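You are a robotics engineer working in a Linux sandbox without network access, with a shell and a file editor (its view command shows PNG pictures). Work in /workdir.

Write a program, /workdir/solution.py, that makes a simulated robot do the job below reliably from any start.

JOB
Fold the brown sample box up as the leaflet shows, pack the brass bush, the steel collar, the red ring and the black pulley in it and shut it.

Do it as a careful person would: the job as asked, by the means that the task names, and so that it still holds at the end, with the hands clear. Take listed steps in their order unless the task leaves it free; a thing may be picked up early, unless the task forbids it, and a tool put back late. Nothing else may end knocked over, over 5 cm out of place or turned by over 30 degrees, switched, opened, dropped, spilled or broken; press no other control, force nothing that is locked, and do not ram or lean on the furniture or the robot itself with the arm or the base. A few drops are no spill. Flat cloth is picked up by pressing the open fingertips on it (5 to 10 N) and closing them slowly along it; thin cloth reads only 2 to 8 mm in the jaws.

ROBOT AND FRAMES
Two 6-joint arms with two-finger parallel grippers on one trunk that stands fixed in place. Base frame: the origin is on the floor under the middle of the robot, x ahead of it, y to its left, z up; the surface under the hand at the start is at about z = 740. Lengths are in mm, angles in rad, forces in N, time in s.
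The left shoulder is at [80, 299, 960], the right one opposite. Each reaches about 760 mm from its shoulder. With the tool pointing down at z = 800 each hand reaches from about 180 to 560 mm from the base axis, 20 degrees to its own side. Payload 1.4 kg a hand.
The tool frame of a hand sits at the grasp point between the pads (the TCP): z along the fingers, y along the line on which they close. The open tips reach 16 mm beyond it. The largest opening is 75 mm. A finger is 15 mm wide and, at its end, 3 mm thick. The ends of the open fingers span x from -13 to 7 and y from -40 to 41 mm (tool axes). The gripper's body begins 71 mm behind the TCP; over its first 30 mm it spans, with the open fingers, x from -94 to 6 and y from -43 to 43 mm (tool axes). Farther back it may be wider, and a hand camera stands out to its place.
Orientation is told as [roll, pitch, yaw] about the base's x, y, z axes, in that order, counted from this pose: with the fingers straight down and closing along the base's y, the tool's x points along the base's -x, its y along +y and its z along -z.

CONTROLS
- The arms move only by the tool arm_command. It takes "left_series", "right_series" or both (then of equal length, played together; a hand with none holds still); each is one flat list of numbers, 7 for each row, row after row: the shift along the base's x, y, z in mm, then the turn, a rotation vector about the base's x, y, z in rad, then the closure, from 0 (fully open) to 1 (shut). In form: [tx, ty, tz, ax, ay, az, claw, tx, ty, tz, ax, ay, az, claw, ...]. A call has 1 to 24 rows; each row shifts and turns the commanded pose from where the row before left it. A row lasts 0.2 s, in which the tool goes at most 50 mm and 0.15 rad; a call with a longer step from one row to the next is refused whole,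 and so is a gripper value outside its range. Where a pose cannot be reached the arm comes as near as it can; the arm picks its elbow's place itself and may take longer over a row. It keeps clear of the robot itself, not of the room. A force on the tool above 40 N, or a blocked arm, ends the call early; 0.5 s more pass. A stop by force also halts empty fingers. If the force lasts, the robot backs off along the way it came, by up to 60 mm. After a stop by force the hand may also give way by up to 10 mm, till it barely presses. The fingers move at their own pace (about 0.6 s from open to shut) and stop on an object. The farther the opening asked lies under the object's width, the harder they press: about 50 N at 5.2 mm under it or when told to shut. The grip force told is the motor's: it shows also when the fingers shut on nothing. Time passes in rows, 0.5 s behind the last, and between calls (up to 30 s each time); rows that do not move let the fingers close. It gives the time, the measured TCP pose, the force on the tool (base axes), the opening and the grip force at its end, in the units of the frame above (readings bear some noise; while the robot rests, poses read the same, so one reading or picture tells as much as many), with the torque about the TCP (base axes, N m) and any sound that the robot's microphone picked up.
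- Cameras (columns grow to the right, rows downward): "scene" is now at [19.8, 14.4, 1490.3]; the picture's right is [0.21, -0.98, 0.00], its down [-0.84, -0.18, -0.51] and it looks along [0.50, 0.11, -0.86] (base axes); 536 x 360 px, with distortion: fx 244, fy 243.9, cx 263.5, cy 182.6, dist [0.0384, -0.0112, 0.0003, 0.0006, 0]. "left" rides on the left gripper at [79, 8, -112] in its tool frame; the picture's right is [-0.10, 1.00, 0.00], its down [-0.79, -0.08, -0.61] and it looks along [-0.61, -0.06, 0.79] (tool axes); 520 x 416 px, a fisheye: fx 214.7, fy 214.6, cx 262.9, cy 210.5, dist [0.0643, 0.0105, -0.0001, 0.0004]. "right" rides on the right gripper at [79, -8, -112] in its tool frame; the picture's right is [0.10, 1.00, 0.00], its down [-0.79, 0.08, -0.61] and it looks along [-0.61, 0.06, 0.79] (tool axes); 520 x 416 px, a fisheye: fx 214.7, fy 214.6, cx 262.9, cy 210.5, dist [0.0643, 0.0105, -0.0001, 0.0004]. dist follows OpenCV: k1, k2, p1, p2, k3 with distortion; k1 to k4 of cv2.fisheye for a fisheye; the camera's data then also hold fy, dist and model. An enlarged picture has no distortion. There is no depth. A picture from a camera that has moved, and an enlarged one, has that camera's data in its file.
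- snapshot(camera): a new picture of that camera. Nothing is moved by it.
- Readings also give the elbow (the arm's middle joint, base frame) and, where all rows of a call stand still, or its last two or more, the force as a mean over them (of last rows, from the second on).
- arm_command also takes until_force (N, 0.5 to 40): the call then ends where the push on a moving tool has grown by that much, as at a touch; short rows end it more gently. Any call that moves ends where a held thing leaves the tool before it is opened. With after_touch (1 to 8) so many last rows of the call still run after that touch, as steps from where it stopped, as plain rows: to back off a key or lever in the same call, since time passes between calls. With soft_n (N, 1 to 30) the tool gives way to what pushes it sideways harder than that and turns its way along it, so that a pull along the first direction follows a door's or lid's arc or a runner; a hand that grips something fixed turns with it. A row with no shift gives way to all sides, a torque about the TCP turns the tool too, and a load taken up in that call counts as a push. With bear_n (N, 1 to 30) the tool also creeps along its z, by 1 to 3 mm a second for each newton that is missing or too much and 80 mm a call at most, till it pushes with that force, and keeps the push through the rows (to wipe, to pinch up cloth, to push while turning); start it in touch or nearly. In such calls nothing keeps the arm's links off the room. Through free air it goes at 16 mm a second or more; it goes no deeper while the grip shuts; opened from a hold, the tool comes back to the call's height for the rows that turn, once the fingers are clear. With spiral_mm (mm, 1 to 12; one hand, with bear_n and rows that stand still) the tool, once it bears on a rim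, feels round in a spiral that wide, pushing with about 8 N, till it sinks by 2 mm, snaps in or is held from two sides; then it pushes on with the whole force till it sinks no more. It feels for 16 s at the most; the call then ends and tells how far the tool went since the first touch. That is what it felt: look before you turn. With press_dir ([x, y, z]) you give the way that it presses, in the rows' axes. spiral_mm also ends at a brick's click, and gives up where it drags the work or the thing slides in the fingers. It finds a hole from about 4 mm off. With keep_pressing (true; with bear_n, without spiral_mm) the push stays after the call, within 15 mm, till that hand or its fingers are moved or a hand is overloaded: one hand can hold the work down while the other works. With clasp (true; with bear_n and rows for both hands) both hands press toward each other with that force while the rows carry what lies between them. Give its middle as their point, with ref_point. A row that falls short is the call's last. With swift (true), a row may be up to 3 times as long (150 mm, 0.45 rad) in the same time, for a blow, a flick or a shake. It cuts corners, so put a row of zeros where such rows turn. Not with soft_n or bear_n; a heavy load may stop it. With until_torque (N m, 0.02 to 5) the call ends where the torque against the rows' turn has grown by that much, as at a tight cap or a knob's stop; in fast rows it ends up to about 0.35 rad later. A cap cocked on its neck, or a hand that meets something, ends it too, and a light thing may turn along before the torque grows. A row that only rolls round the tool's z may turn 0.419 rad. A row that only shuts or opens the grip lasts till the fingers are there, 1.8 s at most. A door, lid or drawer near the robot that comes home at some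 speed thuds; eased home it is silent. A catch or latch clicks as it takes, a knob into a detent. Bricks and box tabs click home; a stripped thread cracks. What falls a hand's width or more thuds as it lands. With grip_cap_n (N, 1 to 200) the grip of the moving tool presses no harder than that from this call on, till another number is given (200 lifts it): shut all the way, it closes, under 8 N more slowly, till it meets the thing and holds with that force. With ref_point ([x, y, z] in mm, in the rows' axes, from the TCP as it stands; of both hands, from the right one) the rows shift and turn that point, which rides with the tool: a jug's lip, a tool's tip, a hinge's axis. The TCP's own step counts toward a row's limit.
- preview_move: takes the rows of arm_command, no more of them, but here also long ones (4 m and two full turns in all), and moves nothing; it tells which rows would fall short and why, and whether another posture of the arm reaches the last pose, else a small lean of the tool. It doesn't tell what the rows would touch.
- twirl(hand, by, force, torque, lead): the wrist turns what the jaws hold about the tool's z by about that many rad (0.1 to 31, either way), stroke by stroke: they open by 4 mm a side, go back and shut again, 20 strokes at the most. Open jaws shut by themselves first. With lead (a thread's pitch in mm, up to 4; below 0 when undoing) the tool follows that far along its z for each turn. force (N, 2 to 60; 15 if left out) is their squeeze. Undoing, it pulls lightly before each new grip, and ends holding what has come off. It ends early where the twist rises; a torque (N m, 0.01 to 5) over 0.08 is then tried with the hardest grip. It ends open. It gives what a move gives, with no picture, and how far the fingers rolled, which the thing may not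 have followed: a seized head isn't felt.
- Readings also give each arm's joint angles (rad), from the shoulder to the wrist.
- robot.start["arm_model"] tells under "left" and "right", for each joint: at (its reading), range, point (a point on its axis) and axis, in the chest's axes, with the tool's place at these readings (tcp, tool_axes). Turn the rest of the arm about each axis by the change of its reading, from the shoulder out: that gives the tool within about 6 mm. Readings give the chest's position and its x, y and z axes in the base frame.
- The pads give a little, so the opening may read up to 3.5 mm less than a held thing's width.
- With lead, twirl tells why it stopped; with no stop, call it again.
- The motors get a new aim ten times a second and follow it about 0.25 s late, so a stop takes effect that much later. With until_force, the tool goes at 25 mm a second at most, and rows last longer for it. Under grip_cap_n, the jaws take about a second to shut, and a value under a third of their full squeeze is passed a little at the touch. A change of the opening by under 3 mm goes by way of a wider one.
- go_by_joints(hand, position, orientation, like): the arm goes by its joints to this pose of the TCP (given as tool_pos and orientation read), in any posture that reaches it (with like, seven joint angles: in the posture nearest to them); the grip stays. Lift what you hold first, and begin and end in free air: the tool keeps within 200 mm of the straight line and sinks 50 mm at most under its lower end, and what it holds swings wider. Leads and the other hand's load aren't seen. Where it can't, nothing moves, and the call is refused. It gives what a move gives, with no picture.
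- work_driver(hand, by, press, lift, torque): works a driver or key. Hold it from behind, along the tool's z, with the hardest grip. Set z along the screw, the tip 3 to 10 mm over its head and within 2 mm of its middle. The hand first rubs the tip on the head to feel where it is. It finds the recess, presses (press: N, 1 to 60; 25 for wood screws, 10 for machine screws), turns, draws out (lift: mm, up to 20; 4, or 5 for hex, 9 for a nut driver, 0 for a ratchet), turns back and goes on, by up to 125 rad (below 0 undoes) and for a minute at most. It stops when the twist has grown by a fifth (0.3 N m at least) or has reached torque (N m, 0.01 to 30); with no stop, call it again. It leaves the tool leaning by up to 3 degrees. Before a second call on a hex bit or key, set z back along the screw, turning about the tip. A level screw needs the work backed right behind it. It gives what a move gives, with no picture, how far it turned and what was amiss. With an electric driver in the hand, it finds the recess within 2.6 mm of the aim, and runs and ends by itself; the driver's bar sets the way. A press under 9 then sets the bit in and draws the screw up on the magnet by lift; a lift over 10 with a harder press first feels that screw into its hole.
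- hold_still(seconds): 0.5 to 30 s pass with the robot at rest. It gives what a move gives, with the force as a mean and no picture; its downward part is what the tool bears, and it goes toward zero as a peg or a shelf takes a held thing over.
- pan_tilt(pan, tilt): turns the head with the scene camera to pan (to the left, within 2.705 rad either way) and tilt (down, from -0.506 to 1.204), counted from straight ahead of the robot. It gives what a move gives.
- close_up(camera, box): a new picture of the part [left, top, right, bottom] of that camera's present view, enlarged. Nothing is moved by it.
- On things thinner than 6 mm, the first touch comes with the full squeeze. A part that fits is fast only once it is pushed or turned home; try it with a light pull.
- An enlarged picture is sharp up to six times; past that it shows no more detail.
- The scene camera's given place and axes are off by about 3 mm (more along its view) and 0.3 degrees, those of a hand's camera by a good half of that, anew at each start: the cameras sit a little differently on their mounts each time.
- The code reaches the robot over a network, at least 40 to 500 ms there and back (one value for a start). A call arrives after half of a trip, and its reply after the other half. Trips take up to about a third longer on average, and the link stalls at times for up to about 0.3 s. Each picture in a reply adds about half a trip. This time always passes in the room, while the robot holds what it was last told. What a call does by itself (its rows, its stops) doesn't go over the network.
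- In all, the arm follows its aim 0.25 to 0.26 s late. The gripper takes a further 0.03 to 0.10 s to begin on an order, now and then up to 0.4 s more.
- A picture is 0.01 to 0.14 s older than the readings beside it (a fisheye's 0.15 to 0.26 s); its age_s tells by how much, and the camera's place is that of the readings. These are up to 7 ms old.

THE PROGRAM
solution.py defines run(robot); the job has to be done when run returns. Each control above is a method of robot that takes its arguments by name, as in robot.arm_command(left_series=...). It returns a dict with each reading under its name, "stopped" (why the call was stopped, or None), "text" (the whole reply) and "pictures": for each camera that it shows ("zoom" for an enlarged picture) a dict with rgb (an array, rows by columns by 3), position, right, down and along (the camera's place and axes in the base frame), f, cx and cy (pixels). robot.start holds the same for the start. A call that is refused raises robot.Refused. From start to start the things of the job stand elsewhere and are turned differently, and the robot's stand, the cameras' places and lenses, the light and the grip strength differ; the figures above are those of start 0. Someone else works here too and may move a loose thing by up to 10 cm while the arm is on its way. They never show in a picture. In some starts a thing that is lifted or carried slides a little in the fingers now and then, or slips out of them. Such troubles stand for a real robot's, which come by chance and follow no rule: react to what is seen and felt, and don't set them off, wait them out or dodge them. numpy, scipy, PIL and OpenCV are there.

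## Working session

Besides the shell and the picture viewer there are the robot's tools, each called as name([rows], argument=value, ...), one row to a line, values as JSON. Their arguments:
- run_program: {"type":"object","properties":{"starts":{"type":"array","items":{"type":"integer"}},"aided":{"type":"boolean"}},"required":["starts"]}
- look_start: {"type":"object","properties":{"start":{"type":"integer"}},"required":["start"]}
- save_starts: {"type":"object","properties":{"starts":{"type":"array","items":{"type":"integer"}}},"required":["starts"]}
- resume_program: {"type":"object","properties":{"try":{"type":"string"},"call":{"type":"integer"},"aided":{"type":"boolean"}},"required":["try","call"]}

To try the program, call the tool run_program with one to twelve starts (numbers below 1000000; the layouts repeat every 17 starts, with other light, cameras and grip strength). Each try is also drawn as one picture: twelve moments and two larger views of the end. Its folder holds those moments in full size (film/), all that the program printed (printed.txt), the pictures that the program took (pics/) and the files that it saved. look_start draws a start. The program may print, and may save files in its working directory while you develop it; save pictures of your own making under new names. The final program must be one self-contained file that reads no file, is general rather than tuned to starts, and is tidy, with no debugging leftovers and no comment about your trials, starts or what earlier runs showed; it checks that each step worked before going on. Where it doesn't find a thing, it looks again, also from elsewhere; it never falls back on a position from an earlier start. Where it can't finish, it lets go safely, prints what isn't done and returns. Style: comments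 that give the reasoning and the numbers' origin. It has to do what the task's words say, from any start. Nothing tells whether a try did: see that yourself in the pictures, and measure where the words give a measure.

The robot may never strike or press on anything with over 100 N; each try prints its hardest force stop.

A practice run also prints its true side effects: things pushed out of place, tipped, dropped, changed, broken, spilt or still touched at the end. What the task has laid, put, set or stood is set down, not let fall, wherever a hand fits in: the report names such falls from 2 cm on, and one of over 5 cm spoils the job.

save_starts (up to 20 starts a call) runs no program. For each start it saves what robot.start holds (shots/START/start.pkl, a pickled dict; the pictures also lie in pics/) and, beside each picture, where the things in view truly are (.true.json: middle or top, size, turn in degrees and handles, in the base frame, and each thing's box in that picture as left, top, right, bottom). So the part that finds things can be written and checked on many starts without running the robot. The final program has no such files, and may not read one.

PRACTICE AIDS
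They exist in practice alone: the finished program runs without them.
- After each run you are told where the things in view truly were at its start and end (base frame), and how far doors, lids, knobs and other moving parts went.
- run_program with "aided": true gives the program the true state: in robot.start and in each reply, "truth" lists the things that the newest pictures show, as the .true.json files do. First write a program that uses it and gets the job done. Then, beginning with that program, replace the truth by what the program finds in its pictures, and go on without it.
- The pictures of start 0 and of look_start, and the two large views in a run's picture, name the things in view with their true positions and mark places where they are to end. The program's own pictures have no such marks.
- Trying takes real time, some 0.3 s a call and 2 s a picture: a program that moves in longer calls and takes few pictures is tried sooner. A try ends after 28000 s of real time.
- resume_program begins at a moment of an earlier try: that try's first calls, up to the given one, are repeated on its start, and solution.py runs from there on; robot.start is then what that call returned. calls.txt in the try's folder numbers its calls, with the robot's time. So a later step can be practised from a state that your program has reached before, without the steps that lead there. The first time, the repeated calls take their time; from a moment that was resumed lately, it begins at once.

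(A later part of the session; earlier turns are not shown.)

```bash
cd /workdir/dev; cat shut.py; cat lab.py; cat ../solution.py; cat lg.sh
```

```text
from parts import *

# ---------------------------------------------------------------- shutting


class Job(Packer):
    def hold_front(self):
        """The lead hand takes the box by its double wall."""
        rig, hand = self.rig, self.lead
        c = Crease(rig, 'front', -X)
        rig.travel(hand, c.point(-3, 80), c.tool(0), opening=30, clear=90)
        rig.look(hand)
        c = Crease(rig, 'front', -X)
        rig.settle(hand, c.point(-3, 62), c.tool(0), tries=1)
        rig.move({hand: [rig.aim(hand, c.point(-3, 32), c.tool(0))]}, step=12)
        rig.grip(hand, 0)
        rig.report(hand, 'front', 'pinched')
        if not 5 < rig.width(hand) < 12:
            raise Trouble('the front wall is not between the fingers')
        rig.push(hand, [rig.aim(hand, c.point(-3, 32), c.tool(0), force=-5 * Z)], step=8)

    def in_lid(self, lid, u, s, depth):
        """A point that turns with the lid: u toward the robot, s from its crease, and so deep under it."""
        R, t = self.box.frames(back=90, lid=lid)['lid']
        return R @ [int(self.near + '1') * u, 125 + s, depth] + t

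    def astride(self, lid, roll, opening, force=2, twist=0):
        """Aim for the rear hand with one fingertip on the lid. Rolled, it has the other down beside the near wing.
        Twisted by 90 degrees, it has its camera toward the robot."""
        across, along, inward = self.box.frames(back=90, lid=max(lid, 38))['lid'][0].T
        near = int(self.near + '1') * across
        z = np.cos(rad(roll)) * inward - np.sin(rad(roll)) * near
        R = np.c_[-along, np.cross(z, -along), z]
        side = np.sign(R[:, 1] @ near)
        return self.rig.aim(self.rear, self.in_lid(lid, 29, 112, -2), R @ turn(Z, rad(twist * side)),
                            np.array([0, -side * opening / 2, 16]), force * unit(inward - Z), opening=opening)

    def lid_reached(self, opening):
        """The lid's angle as the rear hand's fingertip on it tells."""
        R, t = self.box.frames(back=90, lid=0)['lid']
        tips = [(self.rig.where(self.rear, np.array([0, s * opening / 2, 16]))[0] - t) @ R for s in (-1, 1)]
        tip = min(tips, key=lambda tip: abs(tip[0]))
        return deg(np.arctan2(tip[2] + 2, tip[1] - 125))

    def lid_over(self):
        rig, lead, rear = self.rig, self.lead, self.rear
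        c = Crease(rig, 'back', -X)
        rig.travel(rear, c.point(120, 215), c.tool(-25), opening=0, clear=215)
        self.believe(back=(self.box.angles['back'] - 3, 6))
        rig.look(rear)
        self.hold_front()
        c, back, lid = Crease(rig, 'back', -X, 29), self.box.angles['back'], self.box.angles['lid']
        rig.move({rear: [rig.aim(rear, c.point(*(polar(215, back + lid) + [15, 25])), c.tool(-45)),
                         rig.aim(rear, *self.on_lid(c, back, lid, 175, 12)[:2]),
                         rig.aim(rear, *self.on_lid(c, back, lid, off=6))]}, step=25)
        rig.move({rear: [rig.aim(rear, *self.on_lid(c, b, lid + 9, r, force=2))
                         for b, r in np.linspace((back, 124), (90, 112), 5)]}, step=15)
        rig.report(rear, 'lid', 'upright')
        rig.move({rear: [self.astride(lid, 0, 0, twist=twist) for lid, twist in np.linspace((14, 80), (24, 0), 5)]}, step=12)
        rig.report(rear, 'lid', 'twisted')
        rig.move({rear: [self.astride(25, *way) for way in ((0, 25), (0, 50), (0, 75), (10, 75), (20, 75))]}, step=8)
        self.believe(back=(90, 1), lid=(25, 4), **{'back ear' + k: (90, 1) for k in '+-'})
        rig.report(rear, 'lid', 'open')
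        self.box.follow(rig.picture(rear))
        rig.move({rear: [self.astride(26, *way) for way in ((22, 69), (23, 62), (24, 55))]}, step=8)
        rig.report(rear, 'lid', 'astride')
        f = Crease(rig, 'front', -X)
        way = [(1.5, 32, 0, 9), (1.5, 34, -8, 20), (1.5, 38, -28, 26), (1.5, 40, -50, 26)]
        rig.push(lead, [rig.aim(lead, f.point(*p[:2]), f.tool(p[2]), f.tip(p[3] / 2), -f.out, opening=p[3]) for p in way],
                 step=8, spin=0.1)
        rig.move({rear: [self.astride(32, 24, 55)]}, step=8)
        rig.report(rear, 'lid', 'stop')

    def tuck_wings(self):
        rig, lead, rear = self.rig, self.lead, self.rear
        f = Crease(rig, 'front', -X)
        R, edge = f.tool(-50), np.array([6, 0, 14.])
        rig.move({lead: [rig.aim(lead, f.point(25, 62), R, opening=26), rig.aim(lead, f.point(35, 105), R, opening=0)]}, step=15)
        self.believe(lid=(36, 4), **{'wing' + self.near: (108, 10)})
        rig.move({lead: [rig.aim(lead, self.in_lid(36, -115, s, depth), R, edge) for s, depth in ((140, 90), (110, 35), (110, 35))]})
        rig.learn_lag(lead)
        rig.look(lead)
        lid = self.box.angles['lid']
        rig.settle(lead, self.in_lid(lid, -108, 88, 22), R, edge, tries=1)
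        rig.settle(lead, self.in_lid(lid, -85, 88, 22), R, edge, within=3)
        rig.report(rear, 'lid', 'far wing')
        rig.move({lead: [rig.aim(lead, self.in_lid(a, -85, 88, 22), R, edge) for a in (46, 58)],
                  rear: [self.astride(a, 24, 55) for a in (46, 58)]}, step=6)
        rig.report(rear, 'lid', 'wings in %.0f' % self.lid_reached(55))
        rig.move({lead: [rig.aim(lead, self.in_lid(58, -112, s, depth), R, edge) for s, depth in ((88, 22), (180, 15))]
                  + [rig.aim(lead, f.point(25, 100), R)] * 3,
                  rear: [self.astride(58, *way) for way in ((21, 67), (15, 75))]}, step=20)
        self.believe(lid=(57, 5), **{'wing' + k: (89, 2) for k in '+-'})
        rig.learn_lag(lead)
        rig.look(lead)

    def tuck_flap(self):
        rig, lead, rear = self.rig, self.lead, self.rear
        R, lid = Crease(rig, 'front', -X).tool(-55), self.box.angles['lid']
        ahead = lid - 58

        def on_flap(lid, flap, r, force=0):
            A, t = self.box.frames(back=90, lid=lid, flap=flap)['flap']
            return A @ [-8 * int(self.near + '1'), 268 + r, -3] + t, R, TIP, force * A[:, 2]

        rig.settle(lead, *on_flap(lid, 62, 28)[:2], tries=1)
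        rig.move({lead: [rig.aim(lead, *on_flap(lid, flap, 27, force)) for flap, force in ((85, 1), (108, 3))]}, step=5)
        rig.report(lead, 'lid', 'pushed %s' % ((rig.where(lead)[0] - on_flap(lid, 108, 27)[0]) @ turn(Z, self.box.pose[2])))
        for a, flap, r in ((68, 108, 26), (73, 106, 24), (79, 101, 20)):
            rig.move({lead: [rig.aim(lead, *on_flap(a, flap, r, 3))], rear: [self.astride(a - ahead, 15, 75, 3)]}, step=4)
            rig.report(lead, 'lid', 'down %s' % ((rig.where(lead)[0] - on_flap(a, flap, r)[0]) @ turn(Z, self.box.pose[2])))
        rig.move({lead: [rig.aim(lead, on_flap(79, 101, 20)[0] - k * R[:, 2], R) for k in (10, 70, 70, 70)]}, step=15)
        self.believe(lid=(79, 4), flap=(92, 5))
        rig.look(lead)
        rig.move({rear: [self.astride(a, 15, 75, force) for a, force in ((84, 3), (90, 4), (90, 9))]}, step=5)
        rig.wait(2)
        rig.report(rear, 'lid', 'pressed %.0f' % self.lid_reached(75))
        self.let_go(rear)
        self.believe(lid=(90, 5), flap=(89, 2))
        rig.look(lead)
        self.park(*HANDS)

    def bring(self):
        """Have the box at the station, where the hands reach all of its creases."""
        gap = self.gap()
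        astray = np.hypot(*gap[:2]) > 24 or abs(gap[2]) > 0.1
        if astray and self.held_down:
            self.let_go(self.rear)
        if not self.cleared or np.hypot(*gap[:2]) > 50:
            self.clear_bench()
            self.cleared = True
        if astray:
            self.drag()
            self.park(self.rear)
            self.rig.look('scene')

    def sides(self):
        for k in (self.near, self.far):
            self.bring()
            self.stand_up(self.lead, 'side' + k, 25)

    def ears(self):
        for name in (ear + k for ear in ('back ear', 'front ear') for k in (self.far, self.near)):
            for _ in range(3):
                if self.box.angles[name] > 70:
                    break
                self.bring()
                self.hold_down()
                self.fold_ear(self.lead, name)
            else:
                raise Trouble(f'the {name} does not stay in')

    def front(self):
        self.hold_down()
        if self.box.angles['front'] < 15:
            self.raise_front()
        self.roll_in()
        self.let_go(self.rear)
        self.park(*HANDS)

    def wings(self):
        for name, along in (('wing' + self.near, 0), ('wing' + self.far, 0), ('flap', 30)):
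            self.bring()
            self.stand_up(self.rear, name, along)

    def back(self):
        if self.box.angles['back'] + self.box.angles['lid'] < 8:
            self.lift_lid()
        else:
            self.hold_ears()
        self.raise_back()
        self.centre_box()

    def fill(self):
        self.pack()
        self.park(self.rear)
        view = self.peer_in()
        missing = [name for name in PARTS if not self.spot_part(view, name, self.places[name], (25, 25))]
        self.park(self.lead)
        if missing:
            self.survey(missing)
            if not all(map(self.packed, PARTS)):
                raise Trouble('not in the box: ' + ', '.join(missing))

    def shut(self):
        self.lid_over()
        self.tuck_wings()
        self.tuck_flap()

    def back_off(self):
        """After a mishap: let go of everything, draw the hands straight back, and see how things stand."""
        rig = self.rig
        self.held_down = False
        self.recover()
        for hand in HANDS:
            point, R = rig.where(hand)
            if point[2] < TABLE + 130:
                rig.push(hand, [rig.aim(hand, point, R)], step=10)
                rig.push(hand, [(*rig.sent[hand], min(75, rig.width(hand) + 20))], grip_cap_n=200)
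                p, R = rig.sent[hand]
                rig.push(hand, [(p - 55 * R[:, 2], R, None)], step=12)
        self.park(*HANDS)
        self.box.loosen(15, 0.08)
        for camera in ('scene', *HANDS):
            self.box.follow(rig.picture(camera))

    def do(self, first=0):
        if not first:
            self.find_box()
            self.cleared = False
        for step in (self.sides, self.ears, self.front, self.wings, self.back, self.fill, self.shut)[first:]:
            for attempt in range(3):
                self.rig.say('== ' + step.__name__)
                try:
                    step()
                    break
                except Trouble as trouble:
                    self.rig.say('TROUBLE ' + where_from(trouble))
                    if attempt == 2:
                        raise
                    self.back_off()


def where_from(t):
    import traceback
    return str(t) + ' @ ' + ' '.join(f'{f.name}:{f.lineno}' for f in traceback.extract_tb(t.__traceback__)[1:])
"""Development wrapper: log, truth, overlays, resume."""
import pickle, glob, os, time, traceback
import rig as _rig
from rig import *
from dbg import overlay
np.set_printoptions(precision=1,suppress=True,linewidth=200)
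LOG=open('log.txt','w')
def log(*a): print(*a,file=LOG,flush=True)
SHORT={'right side':'side+','left side':'side-','right front ear':'front ear+','left front ear':'front ear-','right back ear':'back ear+','left back ear':'back ear-','front wall':'front','wall top':'top','inner wall':'inner','back wall':'back','lid':'lid','lid flap':'flap','right lid wing':'wing+','left lid wing':'wing-'}
AB={n:''.join(w[0] for w in n.split())+(n[-1] if n[-1] in '+-' else n[1]) for n in HINGES}
START=int(os.getcwd().split('start')[-1]) if 'start' in os.getcwd() else -1
CUR=[None];_follow=Tracker.follow
def follow(box,view):
    r=_follow(box,view);s=CUR[0]
    if s: cv2.imwrite(f'ov{s.n:03d}.png',overlay(view,box.frames())[...,::-1]);log('  look',view.camera,'%.2f %d d%d'%box.share,s.state())
    return r
Tracker.follow=follow
class Lab(Rig):
    def __init__(s,robot):
        s.clicks=0;s.truth={};s.n=0;s.rec=[];s.np=0;s.resumed=False
        if robot.start['t']>0.5:
            r=robot.start;best=(1e9,)
            for f in sorted(glob.glob(f'/workdir/runs/*start{START}/state.pkl'))[-40:]:
                fh=open(f,'rb')
                while True:
                    try: key,blob=pickle.load(fh)
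                    except Exception: break
                    d=abs(r['t']-key[0])*.05+sum(np.linalg.norm(np.array(r[h+'_tool_pos'])-k) for h,k in zip(HANDS,key[1:]))
                    if d<=best[0]+1e-9: best=(d,blob,f)
            s.__dict__.update(pickle.loads(best[1]));s.robot=robot;s.reply={**s.reply,**r};s.resumed=True;s.box.__dict__.setdefault('casts',{c:np.array([v,0]) for c,v in s.box.__dict__.get('grey',{}).items()});log('resumed',round(best[0],2),best[2],'call',s.n)
        else: Rig.__init__(s,robot)
        s.note(robot.start)
    def note(s,r):
        for t in r.get('truth',[]): s.truth[t['name']]=t
        now={t['name']:t for t in r.get('truth',[])}
        if now: s.fresh=set(now)
        if 'brown sample box lid' in now and 'brown sample box' in now and 'brown sample box back wall' not in now:
            d=np.array(now['brown sample box lid']['pivot'])-now['brown sample box']['centre'];n='brown sample box back wall'
            s.truth[n]={'now':deg(np.arctan2(d[2]-125*np.sin(rad(now['brown sample box']['tilt'])),np.hypot(*d[:2])-76.5))};s.fresh.add(n)
    def save(s):
        s.job={k:v for k,v in s.jobref.__dict__.items() if k not in('rig','box')};d={k:v for k,v in s.__dict__.items() if k not in('robot','reply','jobref')};d['reply']={k:v for k,v in s.reply.items() if k not in('pictures','truth','text')}
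        with open('state.pkl','ab') as f: pickle.dump(((s.reply['t'],*[np.array(s.reply[h+'_tool_pos']) for h in HANDS]),pickle.dumps(d)),f)
    def call(s,name,**k):
        s.save()
        r=Rig.call(s,name,**k);s.n+=1;s.note(r)
        if name in('arm_command','hold_still'):
            extra=[l for l in r['text'].split('\n') if l and not l.startswith(('t:','left_','right_','chest','head','left joints','right joints','stops so far'))]
            if extra: log('   >',s.n,' | '.join(extra)[:220])
        return r
    def ta(s): return {SHORT[n[17:]]:t['now'] for n,t in s.truth.items() if 'now' in t and n[17:] in SHORT}
    def tpose(s):
        b=s.truth['brown sample box'];return np.array([*b['centre'][:2],rad(b['yaw'])])
    def state(s):
        p=s.box.pose;ta=s.ta();A=s.box.angles;o=f"#{s.n} t{s.reply['t']:.0f} box {p[0]:.0f},{p[1]:.0f},{deg(p[2])%360:.0f}"
        if 'brown sample box' in s.truth:
            b=s.truth['brown sample box'];o+=f" (true {b['centre'][0]:.0f},{b['centre'][1]:.0f},{b['yaw']%360:.0f} z{b['centre'][2]-740:.0f} tilt{b['tilt']})"
        return o+' '+' '.join(f"{AB[n]}={A[n]:.0f}"+(f"({ta[n]:.0f})" if n in ta else '') for n in HINGES if abs(A[n])>2 or abs(ta.get(n,0))>2)
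    def picture(s,camera):
        view=Rig.picture(s,camera)
        pickle.dump((view.data,camera,view.q,s.box.x,s.box.P,s.box.casts,{**s.ta(),**{n:s.truth[n] for n in PARTS if n in s.fresh}}),open(f'view{s.n:03d}.pkl','wb'))
        cv2.imwrite(f'ov{s.n:03d}.png',view.data['rgb'][...,::-1]);CUR[0]=s;return view
    def report(s,h,name,tag):
        r=s.reply;ta={SHORT[n[17:]]:t['now'] for n,t in s.truth.items() if 'now' in t and n[17:] in SHORT and n in s.fresh};log('   ',s.n,tag,name,'w%.1f g%.0f'%(s.width(h),r[h+'_grip_force']),'F',np.array(r[h+'_force']),'M',np.array(r[h+'_moment'])*10,' '.join(f'{AB[n]}={a:.1f}' for n,a in ta.items() if abs(a)>2 and name in PANELS and (n==name or n in ancestry(name) or name in ancestry(n) or name=='front' and n[:4] in('side','fron') or name=="lid" and n[:4]!="fron" and n not in("top","inner"))))
    def say(s,t): log('  !!',s.n,t)
    def note_part(s,name,p,cam):
        t=s.truth.get(name)
        log('   ',s.n,'part',name,cam,p if p is None else p-TABLE*Z,'err',None if p is None or t is None else (p-t['centre'])[:2],'true z',t and (t['centre'][2]-740,t['tilt']))
    def snap(s,camera,box=None):
        picture=(s.call('snapshot',camera=camera)['pictures'][camera] if box is None else s.call('close_up',camera=camera,box=box)['pictures']['zoom'])
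        cv2.imwrite(f'ov{s.n:03d}.png',picture['rgb'][...,::-1])
def guarded(f):
    def run(robot):
        from shut import Job
        g=Lab(robot);job=Job(g)
        if g.resumed: job.__dict__.update(g.job);job.rig=g;job.box=g.box
        g.jobref=job
        try: f(g,job)
        except Exception: log(''.join(l+'\n' for l in traceback.format_exc().split('\n')[-14:] if '^^' not in l and '~~' not in l))
        g.save();log('END',g.state())
    return run
import sys
sys.path.insert(0,'/workdir/dev')
from lab import *
from shut import *
@guarded
def run(g,j):
    j.do()
#!/bin/bash
# lg.sh run [grep-pattern] [width]
for d in /workdir/runs/$1*; do echo "#### $d"; grep -E "${2:-.}" $d/log.txt | sed 's/  look //; s/ z[0-2] tilt0//' | cut -c1-${3:-200}; done
```

```bash
cd /workdir/dev; cat core.py
```

```text
import cv2
import numpy as np
from scipy.spatial import cKDTree
from scipy.spatial.transform import Rotation

rad, deg = np.radians, np.degrees
X, Y, Z = np.eye(3)
HANDS = ('left', 'right')
TABLE = 740.0   # height of the bench top, from the job sheet
CARD = 3.0      # thickness of the board


# ---------------------------------------------------------------- small geometry

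def unit(v):
    return v / (np.linalg.norm(v, axis=-1, keepdims=True) + 1e-12)


def turn(axis, angle):
    """Rotation matrix about a unit axis."""
    c, s = np.cos(angle), np.sin(angle)
    x, y, z = axis
    k = 1 - c
    return np.array([[c + x * x * k, x * y * k - z * s, x * z * k + y * s],
                     [y * x * k + z * s, c + y * y * k, y * z * k - x * s],
                     [z * x * k - y * s, z * y * k + x * s, c + z * z * k]])


def from_vector(v):
    angle = np.linalg.norm(v)
    return turn(np.asarray(v) / angle, angle) if angle > 1e-12 else np.eye(3)


def to_vector(R):
    return Rotation.from_matrix(R).as_rotvec()


def in_polygon(poly, pts):
    a, b, y = poly, np.roll(poly, -1, 0), pts[:, 1:2]
    rise = np.where(b[:, 1] == a[:, 1], 1e-9, b[:, 1] - a[:, 1])
    cross = ((a[:, 1] > y) != (b[:, 1] > y)) & (pts[:, :1] < a[:, 0] + (b[:, 0] - a[:, 0]) * (y - a[:, 1]) / rise)
    return cross.sum(1) % 2 == 1


# ---------------------------------------------------------------- the box

class Panel:
    """One flat piece of the blank. Its hinge runs through `at`; `out` points from there into the piece."""

    def __init__(self, parent, at, out, outline, slots=()):
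        self.parent = parent
        self.at, self.out = np.array([*at, 0.]), np.array([*out, 0.])
        self.axis = np.cross(self.out, Z)
        self.poly = np.array(outline, float)
        self.width = ((self.poly - self.at[:2]) @ self.out[:2]).max()
        pts, normals, in_slot = [], [], []
        for k, ring in enumerate([self.poly, *map(np.array, slots)]):
            for a, b in zip(ring, np.roll(ring, -1, 0)):
                length = np.linalg.norm(b - a)
                n = max(1, round(length / 6)) if length > 8 or k else 0
                pts += [[*(a + (b - a) * (i + .5) / n), 0] for i in range(n)]
                normals += [[(b - a)[1] / length, (a - b)[0] / length, 0]] * n
                in_slot += [k > 0] * n
        self.rim, self.rim_normal, self.in_slot = np.array(pts), np.array(normals), np.array(in_slot)
        low, high = self.poly.min(0) + 2, self.poly.max(0)
        grid = np.mgrid[low[0]:high[0]:9, low[1]:high[1]:9].reshape(2, -1).T
        grid = grid[in_polygon(self.poly, grid)]
        self.face = np.c_[grid, np.zeros(len(grid))]


def cut_pattern():
    """The blank as measured on enlarged pictures (mm). Origin: middle of the floor; v runs toward the lid."""
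    def both(half):
        return half + [(-u, v) for u, v in half[::-1]]

    slots = [[(u, -72.7), (u, -68.3), (u + 37, -68.3), (u + 37, -72.7)] for u in (-69, 32)]
    p = {'floor': Panel(None, (0, 0), (0, 1), both([(91.5, -76.5), (91.5, 76.5)]), slots),
         'front': Panel('floor', (0, -76.5), (0, -1), both([(91.5, -125), (91.5, -76.5)])),
         'top': Panel('front', (0, -125), (0, -1), both([(89, -131), (89, -125)])),
         'inner': Panel('top', (0, -131), (0, -1), both(
             [(33.5, -178), (35.5, -181), (65.5, -181), (67.5, -178), (86.3, -178), (88.7, -131)])),
         'back': Panel('floor', (0, 76.5), (0, 1), both([(91.5, 76.5), (91.5, 125)])),
         'lid': Panel('back', (0, 125), (0, 1), both([(87.5, 125), (87.5, 268)])),
         'flap': Panel('lid', (0, 268), (0, 1), both([(82, 268), (71, 307)]))}
    for s, k in ((1, '+'), (-1, '-')):
        def side(outline):
            return [(s * u, v) for u, v in outline][::s]

        p['side' + k] = Panel('floor', (s * 91.5, 0), (s, 0), side(
            [(91.5, -73.5), (139.5, -73.5), (139.5, 73.5), (91.5, 73.5)]))
        p['front ear' + k] = Panel('side' + k, (s * 116, -73.5), (0, -1), side(
            [(94.5, -133.5), (128, -133.5), (137.5, -113.5), (137.5, -73.5), (94.5, -73.5)]))
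        p['back ear' + k] = Panel('side' + k, (s * 116, 73.5), (0, 1), side(
            [(94.5, 73.5), (137.5, 73.5), (137.5, 108.3), (128, 128.3), (94.5, 128.3)]))
        p['wing' + k] = Panel('lid', (s * 87.5, 210), (s, 0), side(
            [(87.5, 130.5), (95, 132), (103, 138), (116, 153), (127, 175), (127, 245), (87.5, 260)]))
    return p


PANELS = cut_pattern()
HINGES = list(PANELS)[1:]


def ancestry(name):
    return [] if name == 'floor' else [name] + ancestry(PANELS[name].parent)


def place_panels(pose, angles):
    """For each panel (R, t) that takes points of the flat pattern (z = 0 mid-card) to the base frame."""
    frames = {'floor': (turn(Z, pose[2]), np.array([pose[0], pose[1], TABLE + CARD / 2]))}
    for name in HINGES:
        p = PANELS[name]
        R, t = frames[p.parent]
        fold = turn(p.axis, rad(angles[name]))
        frames[name] = R @ fold, t + R @ (p.at - fold @ p.at)
    return frames


def card_depth(frames, eye, pts):
    """How far along the ray from the eye through each point card is first met, in mm past that point."""
    rays = pts - eye
    far = np.linalg.norm(rays, axis=1)
    depth = np.full(len(pts), np.inf)
    for name, (R, t) in frames.items():
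        o, d = (eye - t) @ R, rays @ R
        k = (np.sign(o[2]) * CARD / 2 - o[2]) / np.where(abs(d[:, 2]) < 1e-9, 1e-9, d[:, 2])
        hit = (k > 0) & in_polygon(PANELS[name].poly, o[:2] + d[:, :2] * k[:, None])
        depth[hit] = np.minimum(depth[hit], ((k - 1) * far)[hit])
    return depth


# ---------------------------------------------------------------- the arms

class Chain:
    """Kinematics of one arm from robot.start['arm_model']; its third entry is a joint this arm lacks."""
    USED = [0, 1, 3, 4, 5, 6]

    def __init__(self, model, chest):
        self.at, self.range = np.array(model['at'])[self.USED], np.array(model['range'])[self.USED]
        self.point = np.array(model['point'])[self.USED] + chest
        self.axis = unit(np.array(model['axis'])[self.USED])
        self.tcp = np.array(model['tcp']) + chest
        self.R = Rotation.from_matrix(np.array(model['tool_axes']).T).as_matrix()

    def forward(self, q):
        """TCP, tool axes, and a point on and the direction of every joint's axis."""
        R, t, points, axes = np.eye(3), np.zeros(3), np.empty((6, 3)), np.empty((6, 3))
        for i in range(6):
            points[i], axes[i] = R @ self.point[i] + t, R @ self.axis[i]
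            R = R @ turn(self.axis[i], q[i] - self.at[i])
            t = points[i] - R @ self.point[i]
        return R @ self.tcp + t, R @ self.R, points, axes

    def inverse(self, p, R, q, offsets=0):
        """Joint angles nearest to q for a tool pose, and the miss in mm (200 mm stand for 1 rad).
        Where the true angles are off their readings, the joints' ends are off by as much."""
        for _ in range(40):
            p1, R1, points, axes = self.forward(q)
            miss = np.r_[p - p1, 200 * to_vector(R @ R1.T)]
            if np.linalg.norm(miss) < 0.05:
                break
            J = np.c_[np.cross(axes, p1 - points), 200 * axes].T
            step = np.linalg.solve(J.T @ J + 25 * np.eye(6), J.T @ miss)
            q, before = np.clip(q + step * min(1, 0.5 / abs(step).max()), *self.range.T + offsets), q
            if abs(q - before).max() < 1e-4:
                break
        return q, np.linalg.norm(miss)


def read_pose(reply, hand):
    R = Rotation.from_euler('xyz', reply[hand + '_orientation']).as_matrix() @ np.diag([-1., 1, -1])
    return np.array(reply[hand + '_tool_pos']), R


# ---------------------------------------------------------------- pictures

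class View:
    """A picture with its camera. `tint` is about +0.3 on brown card, 0 on grey and -0.3 on the green bench."""

    def __init__(self, picture, cast=None):
        self.data = picture
        self.eye = np.array(picture['position'], float)
        self.R = Rotation.from_matrix(np.array([picture[k] for k in ('right', 'down', 'along')]).T).as_matrix()
        self.rgb = cv2.GaussianBlur(picture['rgb'].astype(np.float32), (0, 0), 0.7)
        r, g, b = np.moveaxis(self.rgb + 8, 2, 0)
        tint, yellow = np.log(r / np.sqrt(g * b)), np.log(g / b)
        if cast is None:
            # Each camera has its own colour cast, but card always lies 0.57 in tint and 0.25 in yellow above
            # the bench: the commonest such pair of colours is those two.
            count = np.histogram2d(tint[g > 40], yellow[g > 40], (120, 80), [(-0.5, 0.7), (-0.25, 0.55)])[0]
            count = cv2.GaussianBlur(count, (0, 0), 1.5)
            pairs = count[:-57, :-25] * np.sqrt(count[57:, 25:])
            cast = np.array(np.unravel_index(pairs.argmax(), pairs.shape)) / 100 - [0.22, 0.255]
        self.cast = cast
        self.tint, self.yellow = (tint - cast[0]).astype(np.float32), (yellow - cast[1]).astype(np.float32)
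        self.warmth = (r * np.exp(-cast[0]) - (g + b) / 2).astype(np.float32)
        self.shade = np.log(r + g + b).astype(np.float32)

    def project(self, pts):
        d = self.data
        x, y, z = np.moveaxis((pts - self.eye) @ self.R, -1, 0)
        k = d.get('dist')
        if d.get('model') == 'fisheye':
            r = np.hypot(x, y) + 1e-9
            t = np.arctan2(r, z)
            scale = t * (1 + k[0] * t ** 2 + k[1] * t ** 4 + k[2] * t ** 6 + k[3] * t ** 8) / r
            a, b = x * scale, y * scale
        else:
            a, b = x / np.maximum(z, 1), y / np.maximum(z, 1)
            if d.get('model') == 'radial':
                r2 = np.minimum(a * a + b * b, 3)
                scale = 1 + k[0] * r2 + k[1] * r2 ** 2 + k[4] * r2 ** 3
                a, b = (a * scale + 2 * k[2] * a * b + k[3] * (r2 + 2 * a * a),
                        b * scale + k[2] * (r2 + 2 * b * b) + 2 * k[3] * a * b)
        return np.stack([d['f'] * a + d['cx'], d.get('fy', d['f']) * b + d['cy']], -1)

    @staticmethod
    def sample(plane, px):
        """Values of an image plane at pixel positions of shape (n, m, 2); NaN outside the picture."""
        px = px.astype(np.float32)
        return cv2.remap(plane, px[..., 0], px[..., 1], cv2.INTER_LINEAR, borderValue=np.nan)


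FREE, ON_CARD, SLOT = range(3)   # what lies behind an edge: the room, more card, the inside of a slot


def outline(view, frames):
    """Visible points on the card's edges: owner panel, place, pixel, outward image normal, kind of edge."""
    owner = np.concatenate([[i] * len(p.rim) for i, p in enumerate(PANELS.values())])
    slot = np.concatenate([p.in_slot for p in PANELS.values()])
    pts = np.concatenate([PANELS[n].rim @ R.T + t for n, (R, t) in frames.items()])
    out = np.concatenate([PANELS[n].rim_normal @ R.T for n, (R, t) in frames.items()])
    face = np.array([R[:, 2] for R, t in frames.values()])[owner]
    ray, along = unit(pts - view.eye), np.cross(face, out)
    across = unit(np.cross(along, ray))
    across *= np.sign((across * out).sum(1))[:, None]
    # Of the two corners of the cut edge, the one that sticks out farther makes the outline.
    pts = pts + face * np.where(slot, 1, np.sign((face * across).sum(1)))[:, None] * CARD / 2
    behind = np.minimum(card_depth(frames, view.eye, pts + across), card_depth(frames, view.eye, pts + 5 * across))
    keep = ((behind > np.where(slot, -8, 12)) & (card_depth(frames, view.eye, pts - across) > -8)
            & (abs((along * ray).sum(1)) < 0.95) & (~slot | (np.linalg.norm(pts - view.eye, axis=1) < 1.3 * view.data['f'])))
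    kind = np.where(slot, SLOT, np.where(np.isinf(behind), FREE, ON_CARD))
    owner, pts, across, along, kind = (a[keep] for a in (owner, pts, across, along, kind))
    px = view.project(pts)
    tangent = unit(view.project(pts + along) - px)
    normal = np.c_[tangent[:, 1], -tangent[:, 0]]
    normal *= np.sign((normal * (view.project(pts + across) - px)).sum(1))[:, None]
    return owner, pts, px, normal, kind


def edge_strength(view, px, normal, kind, reach):
    """Evidence (0..1) for a card edge at each half pixel within `reach` along the normals."""
    offsets = np.arange(-reach - 3, reach + 3.01, 0.5)
    line = px[:, None] + offsets[None, :, None] * normal[:, None]
    tint, warmth, shade = (view.sample(plane, line) for plane in (view.tint, view.warmth, view.shade))
    with np.errstate(invalid='ignore'):
        inside, beyond, darker = tint[:, :-12] > 0.15, tint[:, 12:], shade[:, 4:-8] - shade[:, 8:-4]
        # The robot is dark grey: an edge against it is its own outline, not the card's.
        room = (beyond < -0.1) | ((beyond < 0.12) & (shade[:, :-12] - shade[:, 12:] < 0.8))
        step = (warmth[:, 4:-8] - warmth[:, 8:-4]) / (abs(warmth[:, :-12]) + abs(warmth[:, 12:]) + 15)
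        evidence = np.choose(kind[:, None], [step * room, abs(darker) * 3 * (beyond > 0.15), darker.clip(0, 0.7)])
    return offsets[6:-6], np.nan_to_num(evidence * inside)


class Tracker:
    """Kalman filter over the box (place, turn, 14 creases) and the errors of both arms and the head camera.

    An arm's error is a set of joint offsets: a lasting part, and a part that holds near the last look only
    (play and sag change with the posture). So a look from a hand gives that hand's place relative to the box.
    """
    POSE, ANGLES, HEAD = slice(0, 3), slice(3, 17), slice(17, 23)
    LASTING = {'left': slice(23, 29), 'right': slice(29, 35)}
    LOCAL = {'left': slice(35, 41), 'right': slice(41, 47)}
    LOCAL_SPREAD = np.array([.005, .005, .008, .015, .015, .015])

    def __init__(self, chains):
        self.chains = chains
        self.x = np.zeros(47)
        # The job sheet's figures: head camera 3 mm and 0.3 degrees, hands 2 to 6 degrees in all.
        self.P = np.diag(np.r_[20, 20, .1, [.3] * 14, [3] * 3, [.005] * 3, [.02, .03, .03, .05, .03, .03] * 2,
                               self.LOCAL_SPREAD, self.LOCAL_SPREAD] ** 2)
        self.casts = {}

    @property
    def pose(self):
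        return self.x[self.POSE]

    @property
    def angles(self):
        return dict(zip(HINGES, self.x[self.ANGLES]))

    def frames(self, **changed):
        return place_panels(self.pose, {**self.angles, **changed})

    def offsets(self, hand):
        return self.x[self.LASTING[hand]] + self.x[self.LOCAL[hand]]

    def forget(self, index, value, spread):
        self.x[index] = value
        self.P[index, :] = self.P[:, index] = 0
        self.P[index, index] = np.square(spread)

    def set_angle(self, name, value, spread):
        self.forget(3 + HINGES.index(name), value, spread)

    def spread(self, name):
        i = 3 + HINGES.index(name)
        return np.sqrt(self.P[i, i])

    def loosen(self, mm, turned):
        self.P[[0, 1, 2], [0, 1, 2]] += np.square([mm, mm, turned])

    def view(self, picture, camera, q=None):
        """Wrap a new picture; q: the joint readings of the hand that carries the camera."""
        view = View(picture, self.casts.get(camera))
        self.casts[camera] = view.cast
        view.camera, view.q, view.given = camera, q, (view.eye, view.R)
        if camera in HANDS:
            self.forget(np.r_[self.LOCAL[camera]], 0, self.LOCAL_SPREAD)
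        self.correct(view)
        return view

    def correct(self, view):
        eye, R = view.given
        if view.camera in HANDS:
            chain = self.chains[view.camera]
            p0, R0 = chain.forward(view.q)[:2]
            p1, R1, view.points, view.axes = chain.forward(view.q + self.offsets(view.camera))
            view.eye, view.R = p1 + R1 @ R0.T @ (eye - p0), R1 @ R0.T @ R
        else:
            view.eye, view.R = eye + self.x[self.HEAD][:3], from_vector(self.x[self.HEAD][3:]) @ R

    def jacobian(self, view, frames, owner, pts, px, normal):
        """How far each outline point moves along its image normal for a unit change of each state."""
        g = np.stack([((view.project(pts + 0.1 * e) - px) * normal).sum(1) / 0.1 for e in np.eye(3)], 1)

        def swing(point, axis):
            return (np.cross(axis, pts - point) * g).sum(1)

        J = np.zeros((len(pts), len(self.x)))
        J[:, :2], J[:, 2] = g[:, :2], swing(frames['floor'][1], Z)
        for i, name in enumerate(HINGES):
            R, t = frames[name]
            carried = np.array([name in ancestry(other) for other in PANELS])[owner]
            J[:, 3 + i] = carried * rad(swing(R @ PANELS[name].at + t, R @ PANELS[name].axis))
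        if view.camera in HANDS:
            J[:, self.LASTING[view.camera]] = J[:, self.LOCAL[view.camera]] = np.stack(
                [-swing(p, a) for p, a in zip(view.points, view.axes)], 1)
        else:
            J[:, self.HEAD] = -np.c_[g, np.stack([swing(view.eye, e) for e in np.eye(3)], 1)]
        return J

    def fit(self, view, reaches=(24, 16, 10, 6, 4, 3, 2)):
        """Pull the model onto the edges in the picture; returns the share and number of edge points met."""
        x0, weight0 = self.x.copy(), np.linalg.inv(self.P)
        for reach in reaches:
            self.correct(view)
            frames = self.frames()
            owner, pts, px, normal, kind = outline(view, frames)
            if len(pts) < 10:
                self.x = x0
                return 0, 0
            offsets, strength = edge_strength(view, px, normal, kind, reach)
            best = (strength * np.exp(-(offsets / (1.5 * reach)) ** 2)).argmax(1).clip(2, len(offsets) - 3)
            near = np.take_along_axis(strength, best[:, None] + np.arange(-2, 3), 1)
            peak = (near - near[:, 2:3] / 2).clip(0)
            error = offsets[best] + 0.5 * (peak @ np.arange(-2, 3)) / (peak.sum(1) + 1e-9)
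            # Card on card is a faint cue that creases and shadows mimic: trust it only close up, and less.
            trust = (near[:, 2] > 0.15) * np.choose(kind, [1, 0.3 * (reach <= 6), 0.6 * (reach <= 10)])
            J = self.jacobian(view, frames, owner, pts, px, normal)
            sigma, step = max(reach / 3, 0.8), np.zeros(len(x0))
            for _ in range(6):
                # Neighbouring points share their errors, so four of them count as one.
                w = trust / (1 + ((error - J @ step) / (1.5 * sigma)) ** 2) ** 2 / sigma ** 2 / 4
                information = J.T @ (J * w[:, None]) + weight0
                step = np.linalg.solve(information, J.T @ (w * error) - weight0 @ (self.x - x0))
            self.x = self.x + step
        self.P = np.linalg.inv(information)
        self.correct(view)
        met = (trust > 0) & (abs(error - J @ step) < 1.5)
        # A point that should be card but shows bench, or the other way round, speaks against the fit.
        with np.errstate(invalid='ignore'):
            tint = view.sample(view.tint, px[:, None] + np.array([-4, 4])[None, :, None] * normal[:, None])
            wrong = (kind != SLOT) & (tint[:, 0] < -0.15) | (kind == FREE) & (tint[:, 1] > 0.2)
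        return met.sum() / max(1, met.sum() + (wrong & ~met).sum()), int((met & (kind != ON_CARD)).sum())

    def follow(self, view):
        """Fit a picture; where that goes badly, try again with more doubt about the creases and the place.
        A fit that stays bad is not believed. Returns whether the box was recognised."""
        x0, P0, best = self.x, self.P, (0, self.x, self.P)
        for doubt, radius in ((0, 0), (1, 0), (1, 48), (1, 132)):
            self.x, self.P = x0.copy(), P0.copy()
            self.loosen(12 * doubt, 0.06 * doubt)
            for i, (name, angle) in enumerate(self.angles.items(), 3):
                if doubt and self.spread(name) > 3:
                    self.set_angle(name, angle, 25)
                elif angle > 5:
                    # A folded crease creeps, and a neighbour's fold may have pushed it.
                    self.P[i, i] += (6 if doubt else 1) ** 2
            if radius:
                self.correct(view)
                self.search(view, self.pose[:2], radius, self.pose[2] + rad(np.arange(-4, 5) * radius / 22))
            share, count = self.fit(view)
            if count > 30 and share > best[0] + 0.02:
                best = share, self.x, self.P
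            if best[0] > 0.93:
                break
        self.x, self.P = best[1:] if best[0] > 0.8 else (x0, P0)
        self.correct(view)
        self.share = best[0], count, doubt + radius
        return best[0] > 0.8

    def search(self, view, centre, radius, turns):
        """Coarse place and turn of the box from its colour: card inside the outline, none just outside."""
        frames = place_panels((0, 0, 0), self.angles)
        inner = np.concatenate([PANELS[n].face @ R.T + t for n, (R, t) in frames.items()])[::4]
        outer = np.concatenate([(PANELS[n].rim + 12 * PANELS[n].rim_normal) @ R.T + t
                                for n, (R, t) in frames.items()])
        evidence = np.clip(view.tint / 0.2, -1, 1)
        best = (-np.inf, None)
        for pitch, spin in ((12, turns), (4, rad([-4, -2, 0, 2, 4]))):
            shifts = np.mgrid[-radius:radius + 1:pitch, -radius:radius + 1:pitch, :1].reshape(3, -1).T + [*centre, 0]
            for yaw in spin + (0 if best[1] is None else best[1][2]):
                R = turn(Z, yaw)
                rim = outer[np.isinf(card_depth(frames, (view.eye - [*centre, 0]) @ R, outer))][::2]
                seen = [np.nan_to_num(view.sample(evidence, view.project(p @ R.T + shifts[:, None])))
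                        for p in (inner, rim)]
                score = seen[0].mean(1) - seen[1].mean(1)
                if score.max() > best[0]:
                    best = score.max(), np.r_[shifts[score.argmax(), :2], yaw]
            centre, radius = best[1][:2], 12
        self.forget(np.arange(3), best[1], [8, 8, 0.04])
        return best[0]


# ---------------------------------------------------------------- the parts

# Radius and height of the widest face that shows from above (the bush's is its foot flange), height of the
# fingertips that hold it (over that flange), and the width that they then read. Measured on enlarged pictures.
PARTS = {'brass bush': (21, 3, 8, 28), 'steel collar': (20, 17, 2, 40),
         'red ring': (23, 18, 2, 46), 'black pulley': (24, 18, 2, 48)}
ROUND = np.array([turn(Z, a) @ X for a in np.arange(20) * np.pi / 10])


def likeness(view, name, places, within, without):
    """How well the picture shows a part standing at each place: its colour so many mm within its rim and the
    ground's so many without. Gives the share of the rim where both hold, and the mean step in colour there.
    Places above the bench's top are on card."""
    radius, height = PARTS[name][:2]
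    far = ((places - view.eye) @ ROUND.T > 0)[..., None]
    inside = view.project(places[:, None] + (radius - within) * ROUND + height * Z)
    outside = view.project(places[:, None] + (radius + without) * ROUND + far * 19 * Z)
    planes = view.tint, view.yellow, view.shade
    (tint, yellow, shade), beyond = (np.nan_to_num([view.sample(p, px) for p in planes]) for px in (inside, outside))
    brighter = shade - beyond[2]
    card = (beyond[0] > 0.17) & (beyond[0] < 0.5)
    # A part on the bench may stand close beside the blank; between the two colours lies a blurred seam.
    ground = np.where(places[:, 2:] > TABLE + 1, card, np.maximum(beyond[0] < -0.16, 0.7 * card))
    colour = {'brass bush': (yellow > 0.36) & (tint > 0.3),
              'red ring': (tint > 0.5) & (yellow < 0.3),
              'steel collar': (abs(tint) < 0.17) & (brighter > -0.3),
              'black pulley': (tint < 0.12) & (brighter < -0.25)}[name]
    step = np.linalg.norm([tint - beyond[0], yellow - beyond[1], 0.4 * brighter], axis=0)
    return (colour * ground * np.tanh(step / 0.12)).mean(1), (colour * ground * step).mean(1)


def find_part(view, name, centre, reach, taken=()):
    """Where the part stands, within `reach` (x, y) of `centre` and not on a place that another one has taken,
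    and how sure that is (0..1)."""
    places = np.mgrid[-reach[0]:reach[0] + 1:5, -reach[1]:reach[1] + 1:5, :1].reshape(3, -1).T + centre
    for other in taken:
        places = places[np.linalg.norm(places - other, axis=1) > 28]
    # Colours bleed over some three pixels, which from afar is a centimetre.
    pixel = np.linalg.norm(centre - view.eye) / view.data['f']
    score = np.concatenate([likeness(view, name, some, 6, 4 + 2.5 * pixel)[0] for some in np.array_split(places, 4)])
    places = places[score.argmax()] + np.mgrid[-10:11, -10:11, :1].reshape(3, -1).T
    pixel = np.linalg.norm(places[0] - view.eye) / view.data['f']
    sharp = likeness(view, name, places, 1.5 + pixel, 1.5 + pixel)[1]
    weight = (sharp - 0.85 * sharp.max()).clip(1e-9)
    return weight @ places / weight.sum(), score.max()
```

```bash
cd /workdir; dev/lg.sh 083 'TROUBLE|END|!! [0-9]+ the |short by|body' 260 | head -70
```

```text
#### /workdir/runs/083_start100
  !! 62 the brass bush is not between the fingers
  !! 120 TROUBLE the box is not recognised @ sides:140 stand_up:285 roll:213 look:66
  !! 132 TROUBLE the box is not recognised @ sides:140 stand_up:285 overfold:260 take_hold:232 look:66
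  !! 144 TROUBLE the box is not recognised @ sides:140 stand_up:285 overfold:260 take_hold:232 look:66
END #144 t230 box 401,134,183 (true 306,150,182 z-710 tilt12) s+=49(8)
#### /workdir/runs/083_start101
   > 5 left hand out of reach, approached as far as the arm can: row 14 (row 14: the arm would meet the robot's body; short by 4.0 mm and 0.0 rad)
   > 7 left hand out of reach, approached as far as the arm can: row 1 (row 1: the arm would meet the robot's body; short by 11.0 mm and 0.0 rad)
   > 13 left hand out of reach, approached as far as the arm can: row 2 (row 2: the arm would meet the robot's body; short by 6.0 mm and 0.0 rad)
   > 14 left hand out of reach, approached as far as the arm can: row 1 (row 1: the arm would meet the robot's body; short by 7.0 mm and 0.0 rad)
   > 15 left hand out of reach, approached as far as the arm can: row 1 (row 1: the arm would meet the robot's body; short by 3.0 mm and 0.0 rad)
  !! 15 the fingers have landed on the black pulley
   > 21 left hand out of reach, approached as far as the arm can: row 4 (row 4: the arm would meet the robot's body; short by 13.0 mm and 0.0 rad)
   > 23 left hand out of reach, approached as far as the arm can: row 5 (row 5: joint 4 at its end (1 is at the shoulder); short by 13.0 mm and 0.0 rad)
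   > 27 left hand out of reach, approached as far as the arm can: row 2 (row 2: joint 4 at its end (1 is at the shoulder); short by 13.0 mm and 0.105 rad)
  !! 28 the black pulley is not where it was
   > 29 left hand out of reach, approached as far as the arm can: row 1 (row 1: joint 4 at its end (1 is at the shoulder); short by 41.0 mm and 0.0 rad)
  !! 29 TROUBLE a pose was out of reach @ sides:139 bring:130 clear_bench:230 survey:47 move:129
   > 30 left hand out of reach, approached as far as the arm can: row 1 (row 1: joint 4 at its end (1 is at the shoulder); short by 40.0 mm and 0.0 rad)
END #30 t50 box 339,32,156 (true 337,34,156) 
#### /workdir/runs/083_start102
END #584 t1156 box 382,10,182 (true 396,2,181) fr=89(90) to=69(81) in=103(98) ba=91(90) li=85(92) fl=89(88) s+=92(90) fe+=93(90) be+=90(90) w+=89(88) s-=91(89) fe-=91(90) be-=90(90) w-=89(88)
#### /workdir/runs/083_start103
END #610 t1092 box 386,10,180 (true 387,9,180) fr=89(90) to=70(81) in=103(98) ba=91(90) li=86(92) fl=89(88) s+=93(90) fe+=88(90) be+=90(90) w+=89(88) s-=91(89) fe-=94(90) be-=90(90) w-=89(88)
#### /workdir/runs/083_start104
END #612 t1015 box 384,9,181 (true 394,13,183) fr=88(90) to=70(82) in=103(98) ba=91(90) li=86(92) fl=89(88) s+=93(90) fe+=93(90) be+=90(90) w+=89(88) s-=91(89) fe-=93(90) be-=90(90) w-=89(88)
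#### /workdir/runs/083_start105
   > 72 left hand out of reach, approached as far as the arm can: row 1 (row 1: the arm would meet the robot's body; short by 6.0 mm and 0.017 rad)
   > 74 left hand out of reach, approached as far as the arm can: row 2 (row 2: the arm would meet the robot's body; short by 10.0 mm and 0.035 rad)
   > 76 left hand out of reach, approached as far as the arm can: row 1 (row 1: the arm would meet the robot's body; short by 16.0 mm and 0.122 rad)
  !! 76 TROUBLE a pose was out of reach @ sides:140 stand_up:285 roll:211 move:129
   > 77 left hand out of reach, approached as far as the arm can: row 1 (row 1: the arm would meet the robot's body; short by 10.0 mm and 0.0 rad)
END #77 t118 box 365,128,170 (true 363,129,170) 
#### /workdir/runs/083_start106
END #613 t1079 box 384,10,181 (true 382,12,182) fr=89(90) to=69(81) in=102(98) ba=91(90) li=86(92) fl=89(88) s+=92(90) fe+=87(90) be+=90(90) w+=89(88) s-=91(90) fe-=94(90) be-=90(90) w-=89(88)
#### /workdir/runs/083_start107
  !! 319 TROUBLE the inner wall does not go down over the ears @ front:157 roll_in:377
  !! 574 the steel collar is not where it was put
END #684 t1257 box 384,-8,1 (true 380,-2,2) fr=89(90) to=70(82) in=102(97) ba=91(90) li=86(92) fl=89(88) s+=90(89) fe+=94(90) be+=90(90) w+=89(88) s-=93(90) fe-=87(90) be-=90(90) w-=89(88)
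```

```bash
cd /workdir; cat dev/t24.py dev/st.py dev/dry.py; sed -n 1,12p runs/083_start105/calls.txt | cut -c1-200
```

```text
from st import *
f=open(f'/workdir/runs/{sys.argv[1]}/state.pkl','rb');h=sys.argv[2];lo,hi=map(int,sys.argv[3:5])
while True:
    try: key,blob=pickle.load(f)
    except Exception: break
    d=pickle.loads(blob)
    if not lo<=d['n']<=hi: continue
    p,R=read_pose(d['reply'],h);s,S=d['sent'][h]
    print(d['n'],'t%.1f'%d['reply']['t'],'read',p,'sent-read',s-p,deg(to_vector(S@R.T)),'x',R[:,0]*10,'z',R[:,2]*10,d['reply']['stopped'])
"""load a logged state as an offline rig"""
import sys,pickle,numpy as np
sys.path.insert(0,'/workdir/dev')
from shut import *
np.set_printoptions(precision=1,suppress=True,linewidth=200)
def load(run,n=None):
    f=open(f'/workdir/runs/{run}/state.pkl','rb');d=None
    while True:
        try: key,blob=pickle.load(f)
        except Exception: break
        d=pickle.loads(blob)
        if n is not None and d['n']>=n: break
    g=Rig.__new__(Rig);g.__dict__.update(d);j=Job(g);j.__dict__.update(d['job']);j.rig=g;j.box=g.box
    return g,j
"""kinematic dry run: which phases are reachable at which box places"""
import sys,inspect
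from st import *
import rig as RG
class Fake(Rig):
    def move(s,ways,step=0,spin=0,**o):
        for h,w in ways.items():
            for p,R,op in w:
                if op is not None: s.opening[h]=op
                q,m=s.chains[h].inverse(p,R,s.q[h])
                if m>2: q,m=s.chains[h].inverse(p,R,np.r_[s.q[h][:5],0])
                if m>2: raise Trouble('cmd')
                s.q[h]=q
            s.sent[h]=(p,R)
    def joints(s,h): return s.q[h]
    def width(s,h):
        if s.opening[h]>0: return s.opening[h]
        f=[x.function for x in inspect.stack(0)[1:3]]
        return 9 if 'hold_front' in f else 40 if 'roll' in f else 3
    def look(s,c): pass
    def picture(s,c): pass
    def wait(s,t): s.clicks+=1
    def learn_lag(s,h): pass
    def report(s,*a): pass
    say=snap=report
def make(run,pose,off=None):
    g0,j=load(run,1);g=Fake.__new__(Fake);g.__dict__.update(g0.__dict__);g.q={h:Rig.joints(g0,h) for h in HANDS}
    j.rig=g;g.box.x[:]=0;g.box.x[:3]=pose;g.box.follow=lambda v:0
    if off is not None:
        for h in HANDS: g.box.x[g.box.LASTING[h]]=off
    return g,j
def A(j,**k):
    for n,a in k.items():
        for m in HINGES:
            if m.rstrip('+-').replace(' ','_')==n: j.box.set_angle(m,a,1)
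def sides(j,k):
    j.roll(j.lead,'side'+k,25);A(j,side=10);j.roll(j.lead,'side'+k,25);A(j,side=48);j.overfold(j.lead,'side'+k,25)
def wing(j,n,al=0):
    for a in (0,10): j.box.set_angle(n,a,1);j.roll(j.rear,n,al)
    j.box.set_angle(n,48,1);j.overfold(j.rear,n,al)
def front(j):
    j.raise_front()
    try: j.roll_in()
    except Trouble as t:
        if 'does not go down' not in str(t): raise
PH={'sN':lambda j:sides(j,j.near),'sF':lambda j:sides(j,j.far),
 'eF':lambda j:(A(j,side=79),[j.fold_ear(j.lead,'front ear'+k) for k in '+-']),
 'eB':lambda j:(A(j,side=79),[j.fold_ear(j.lead,'back ear'+k) for k in '+-']),
 'fr':front,'wN':lambda j:wing(j,'wing'+j.near),'wF':lambda j:wing(j,'wing'+j.far),'fl':lambda j:wing(j,'flap',30),
 'lid':lambda j:(A(j,flap=79),j.lift_lid(),j.raise_back()),
 'shut':lambda j:(A(j,back=28,flap=79),j.lid_over(),j.tuck_wings(),j.tuck_flap())}
if __name__=='__main__':
    off=rad(np.array(eval(sys.argv[2]))) if len(sys.argv)>2 else None
    xs=range(345,446,10);print('    ',*xs)
    for ph in sys.argv[1].split(','):
        print(ph)
        for y in ((-60,-30,0,30,60) if ph=='shut' else (50,80,110,140,170)):
            o=''
            for x in xs:
                g,j=make('078_start2',(x,y,np.pi),off)
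                try: PH[ph](j);o+=' ok '
                except Trouble as t: o+='  . ' if 'cmd' not in str(t) else '  c '
            print('%4d'%y,o,flush=True)
1 7.7 s arm_command
2 8.1 s snapshot
3 9.3 s snapshot
4 10.1 s snapshot
5 14.3 s arm_command
6 14.7 s snapshot
7 16.1 s arm_command
8 17.3 s arm_command
9 18.7 s arm_command
10 19.8 s arm_command
11 20.8 s arm_command
12 22.3 s arm_command
```

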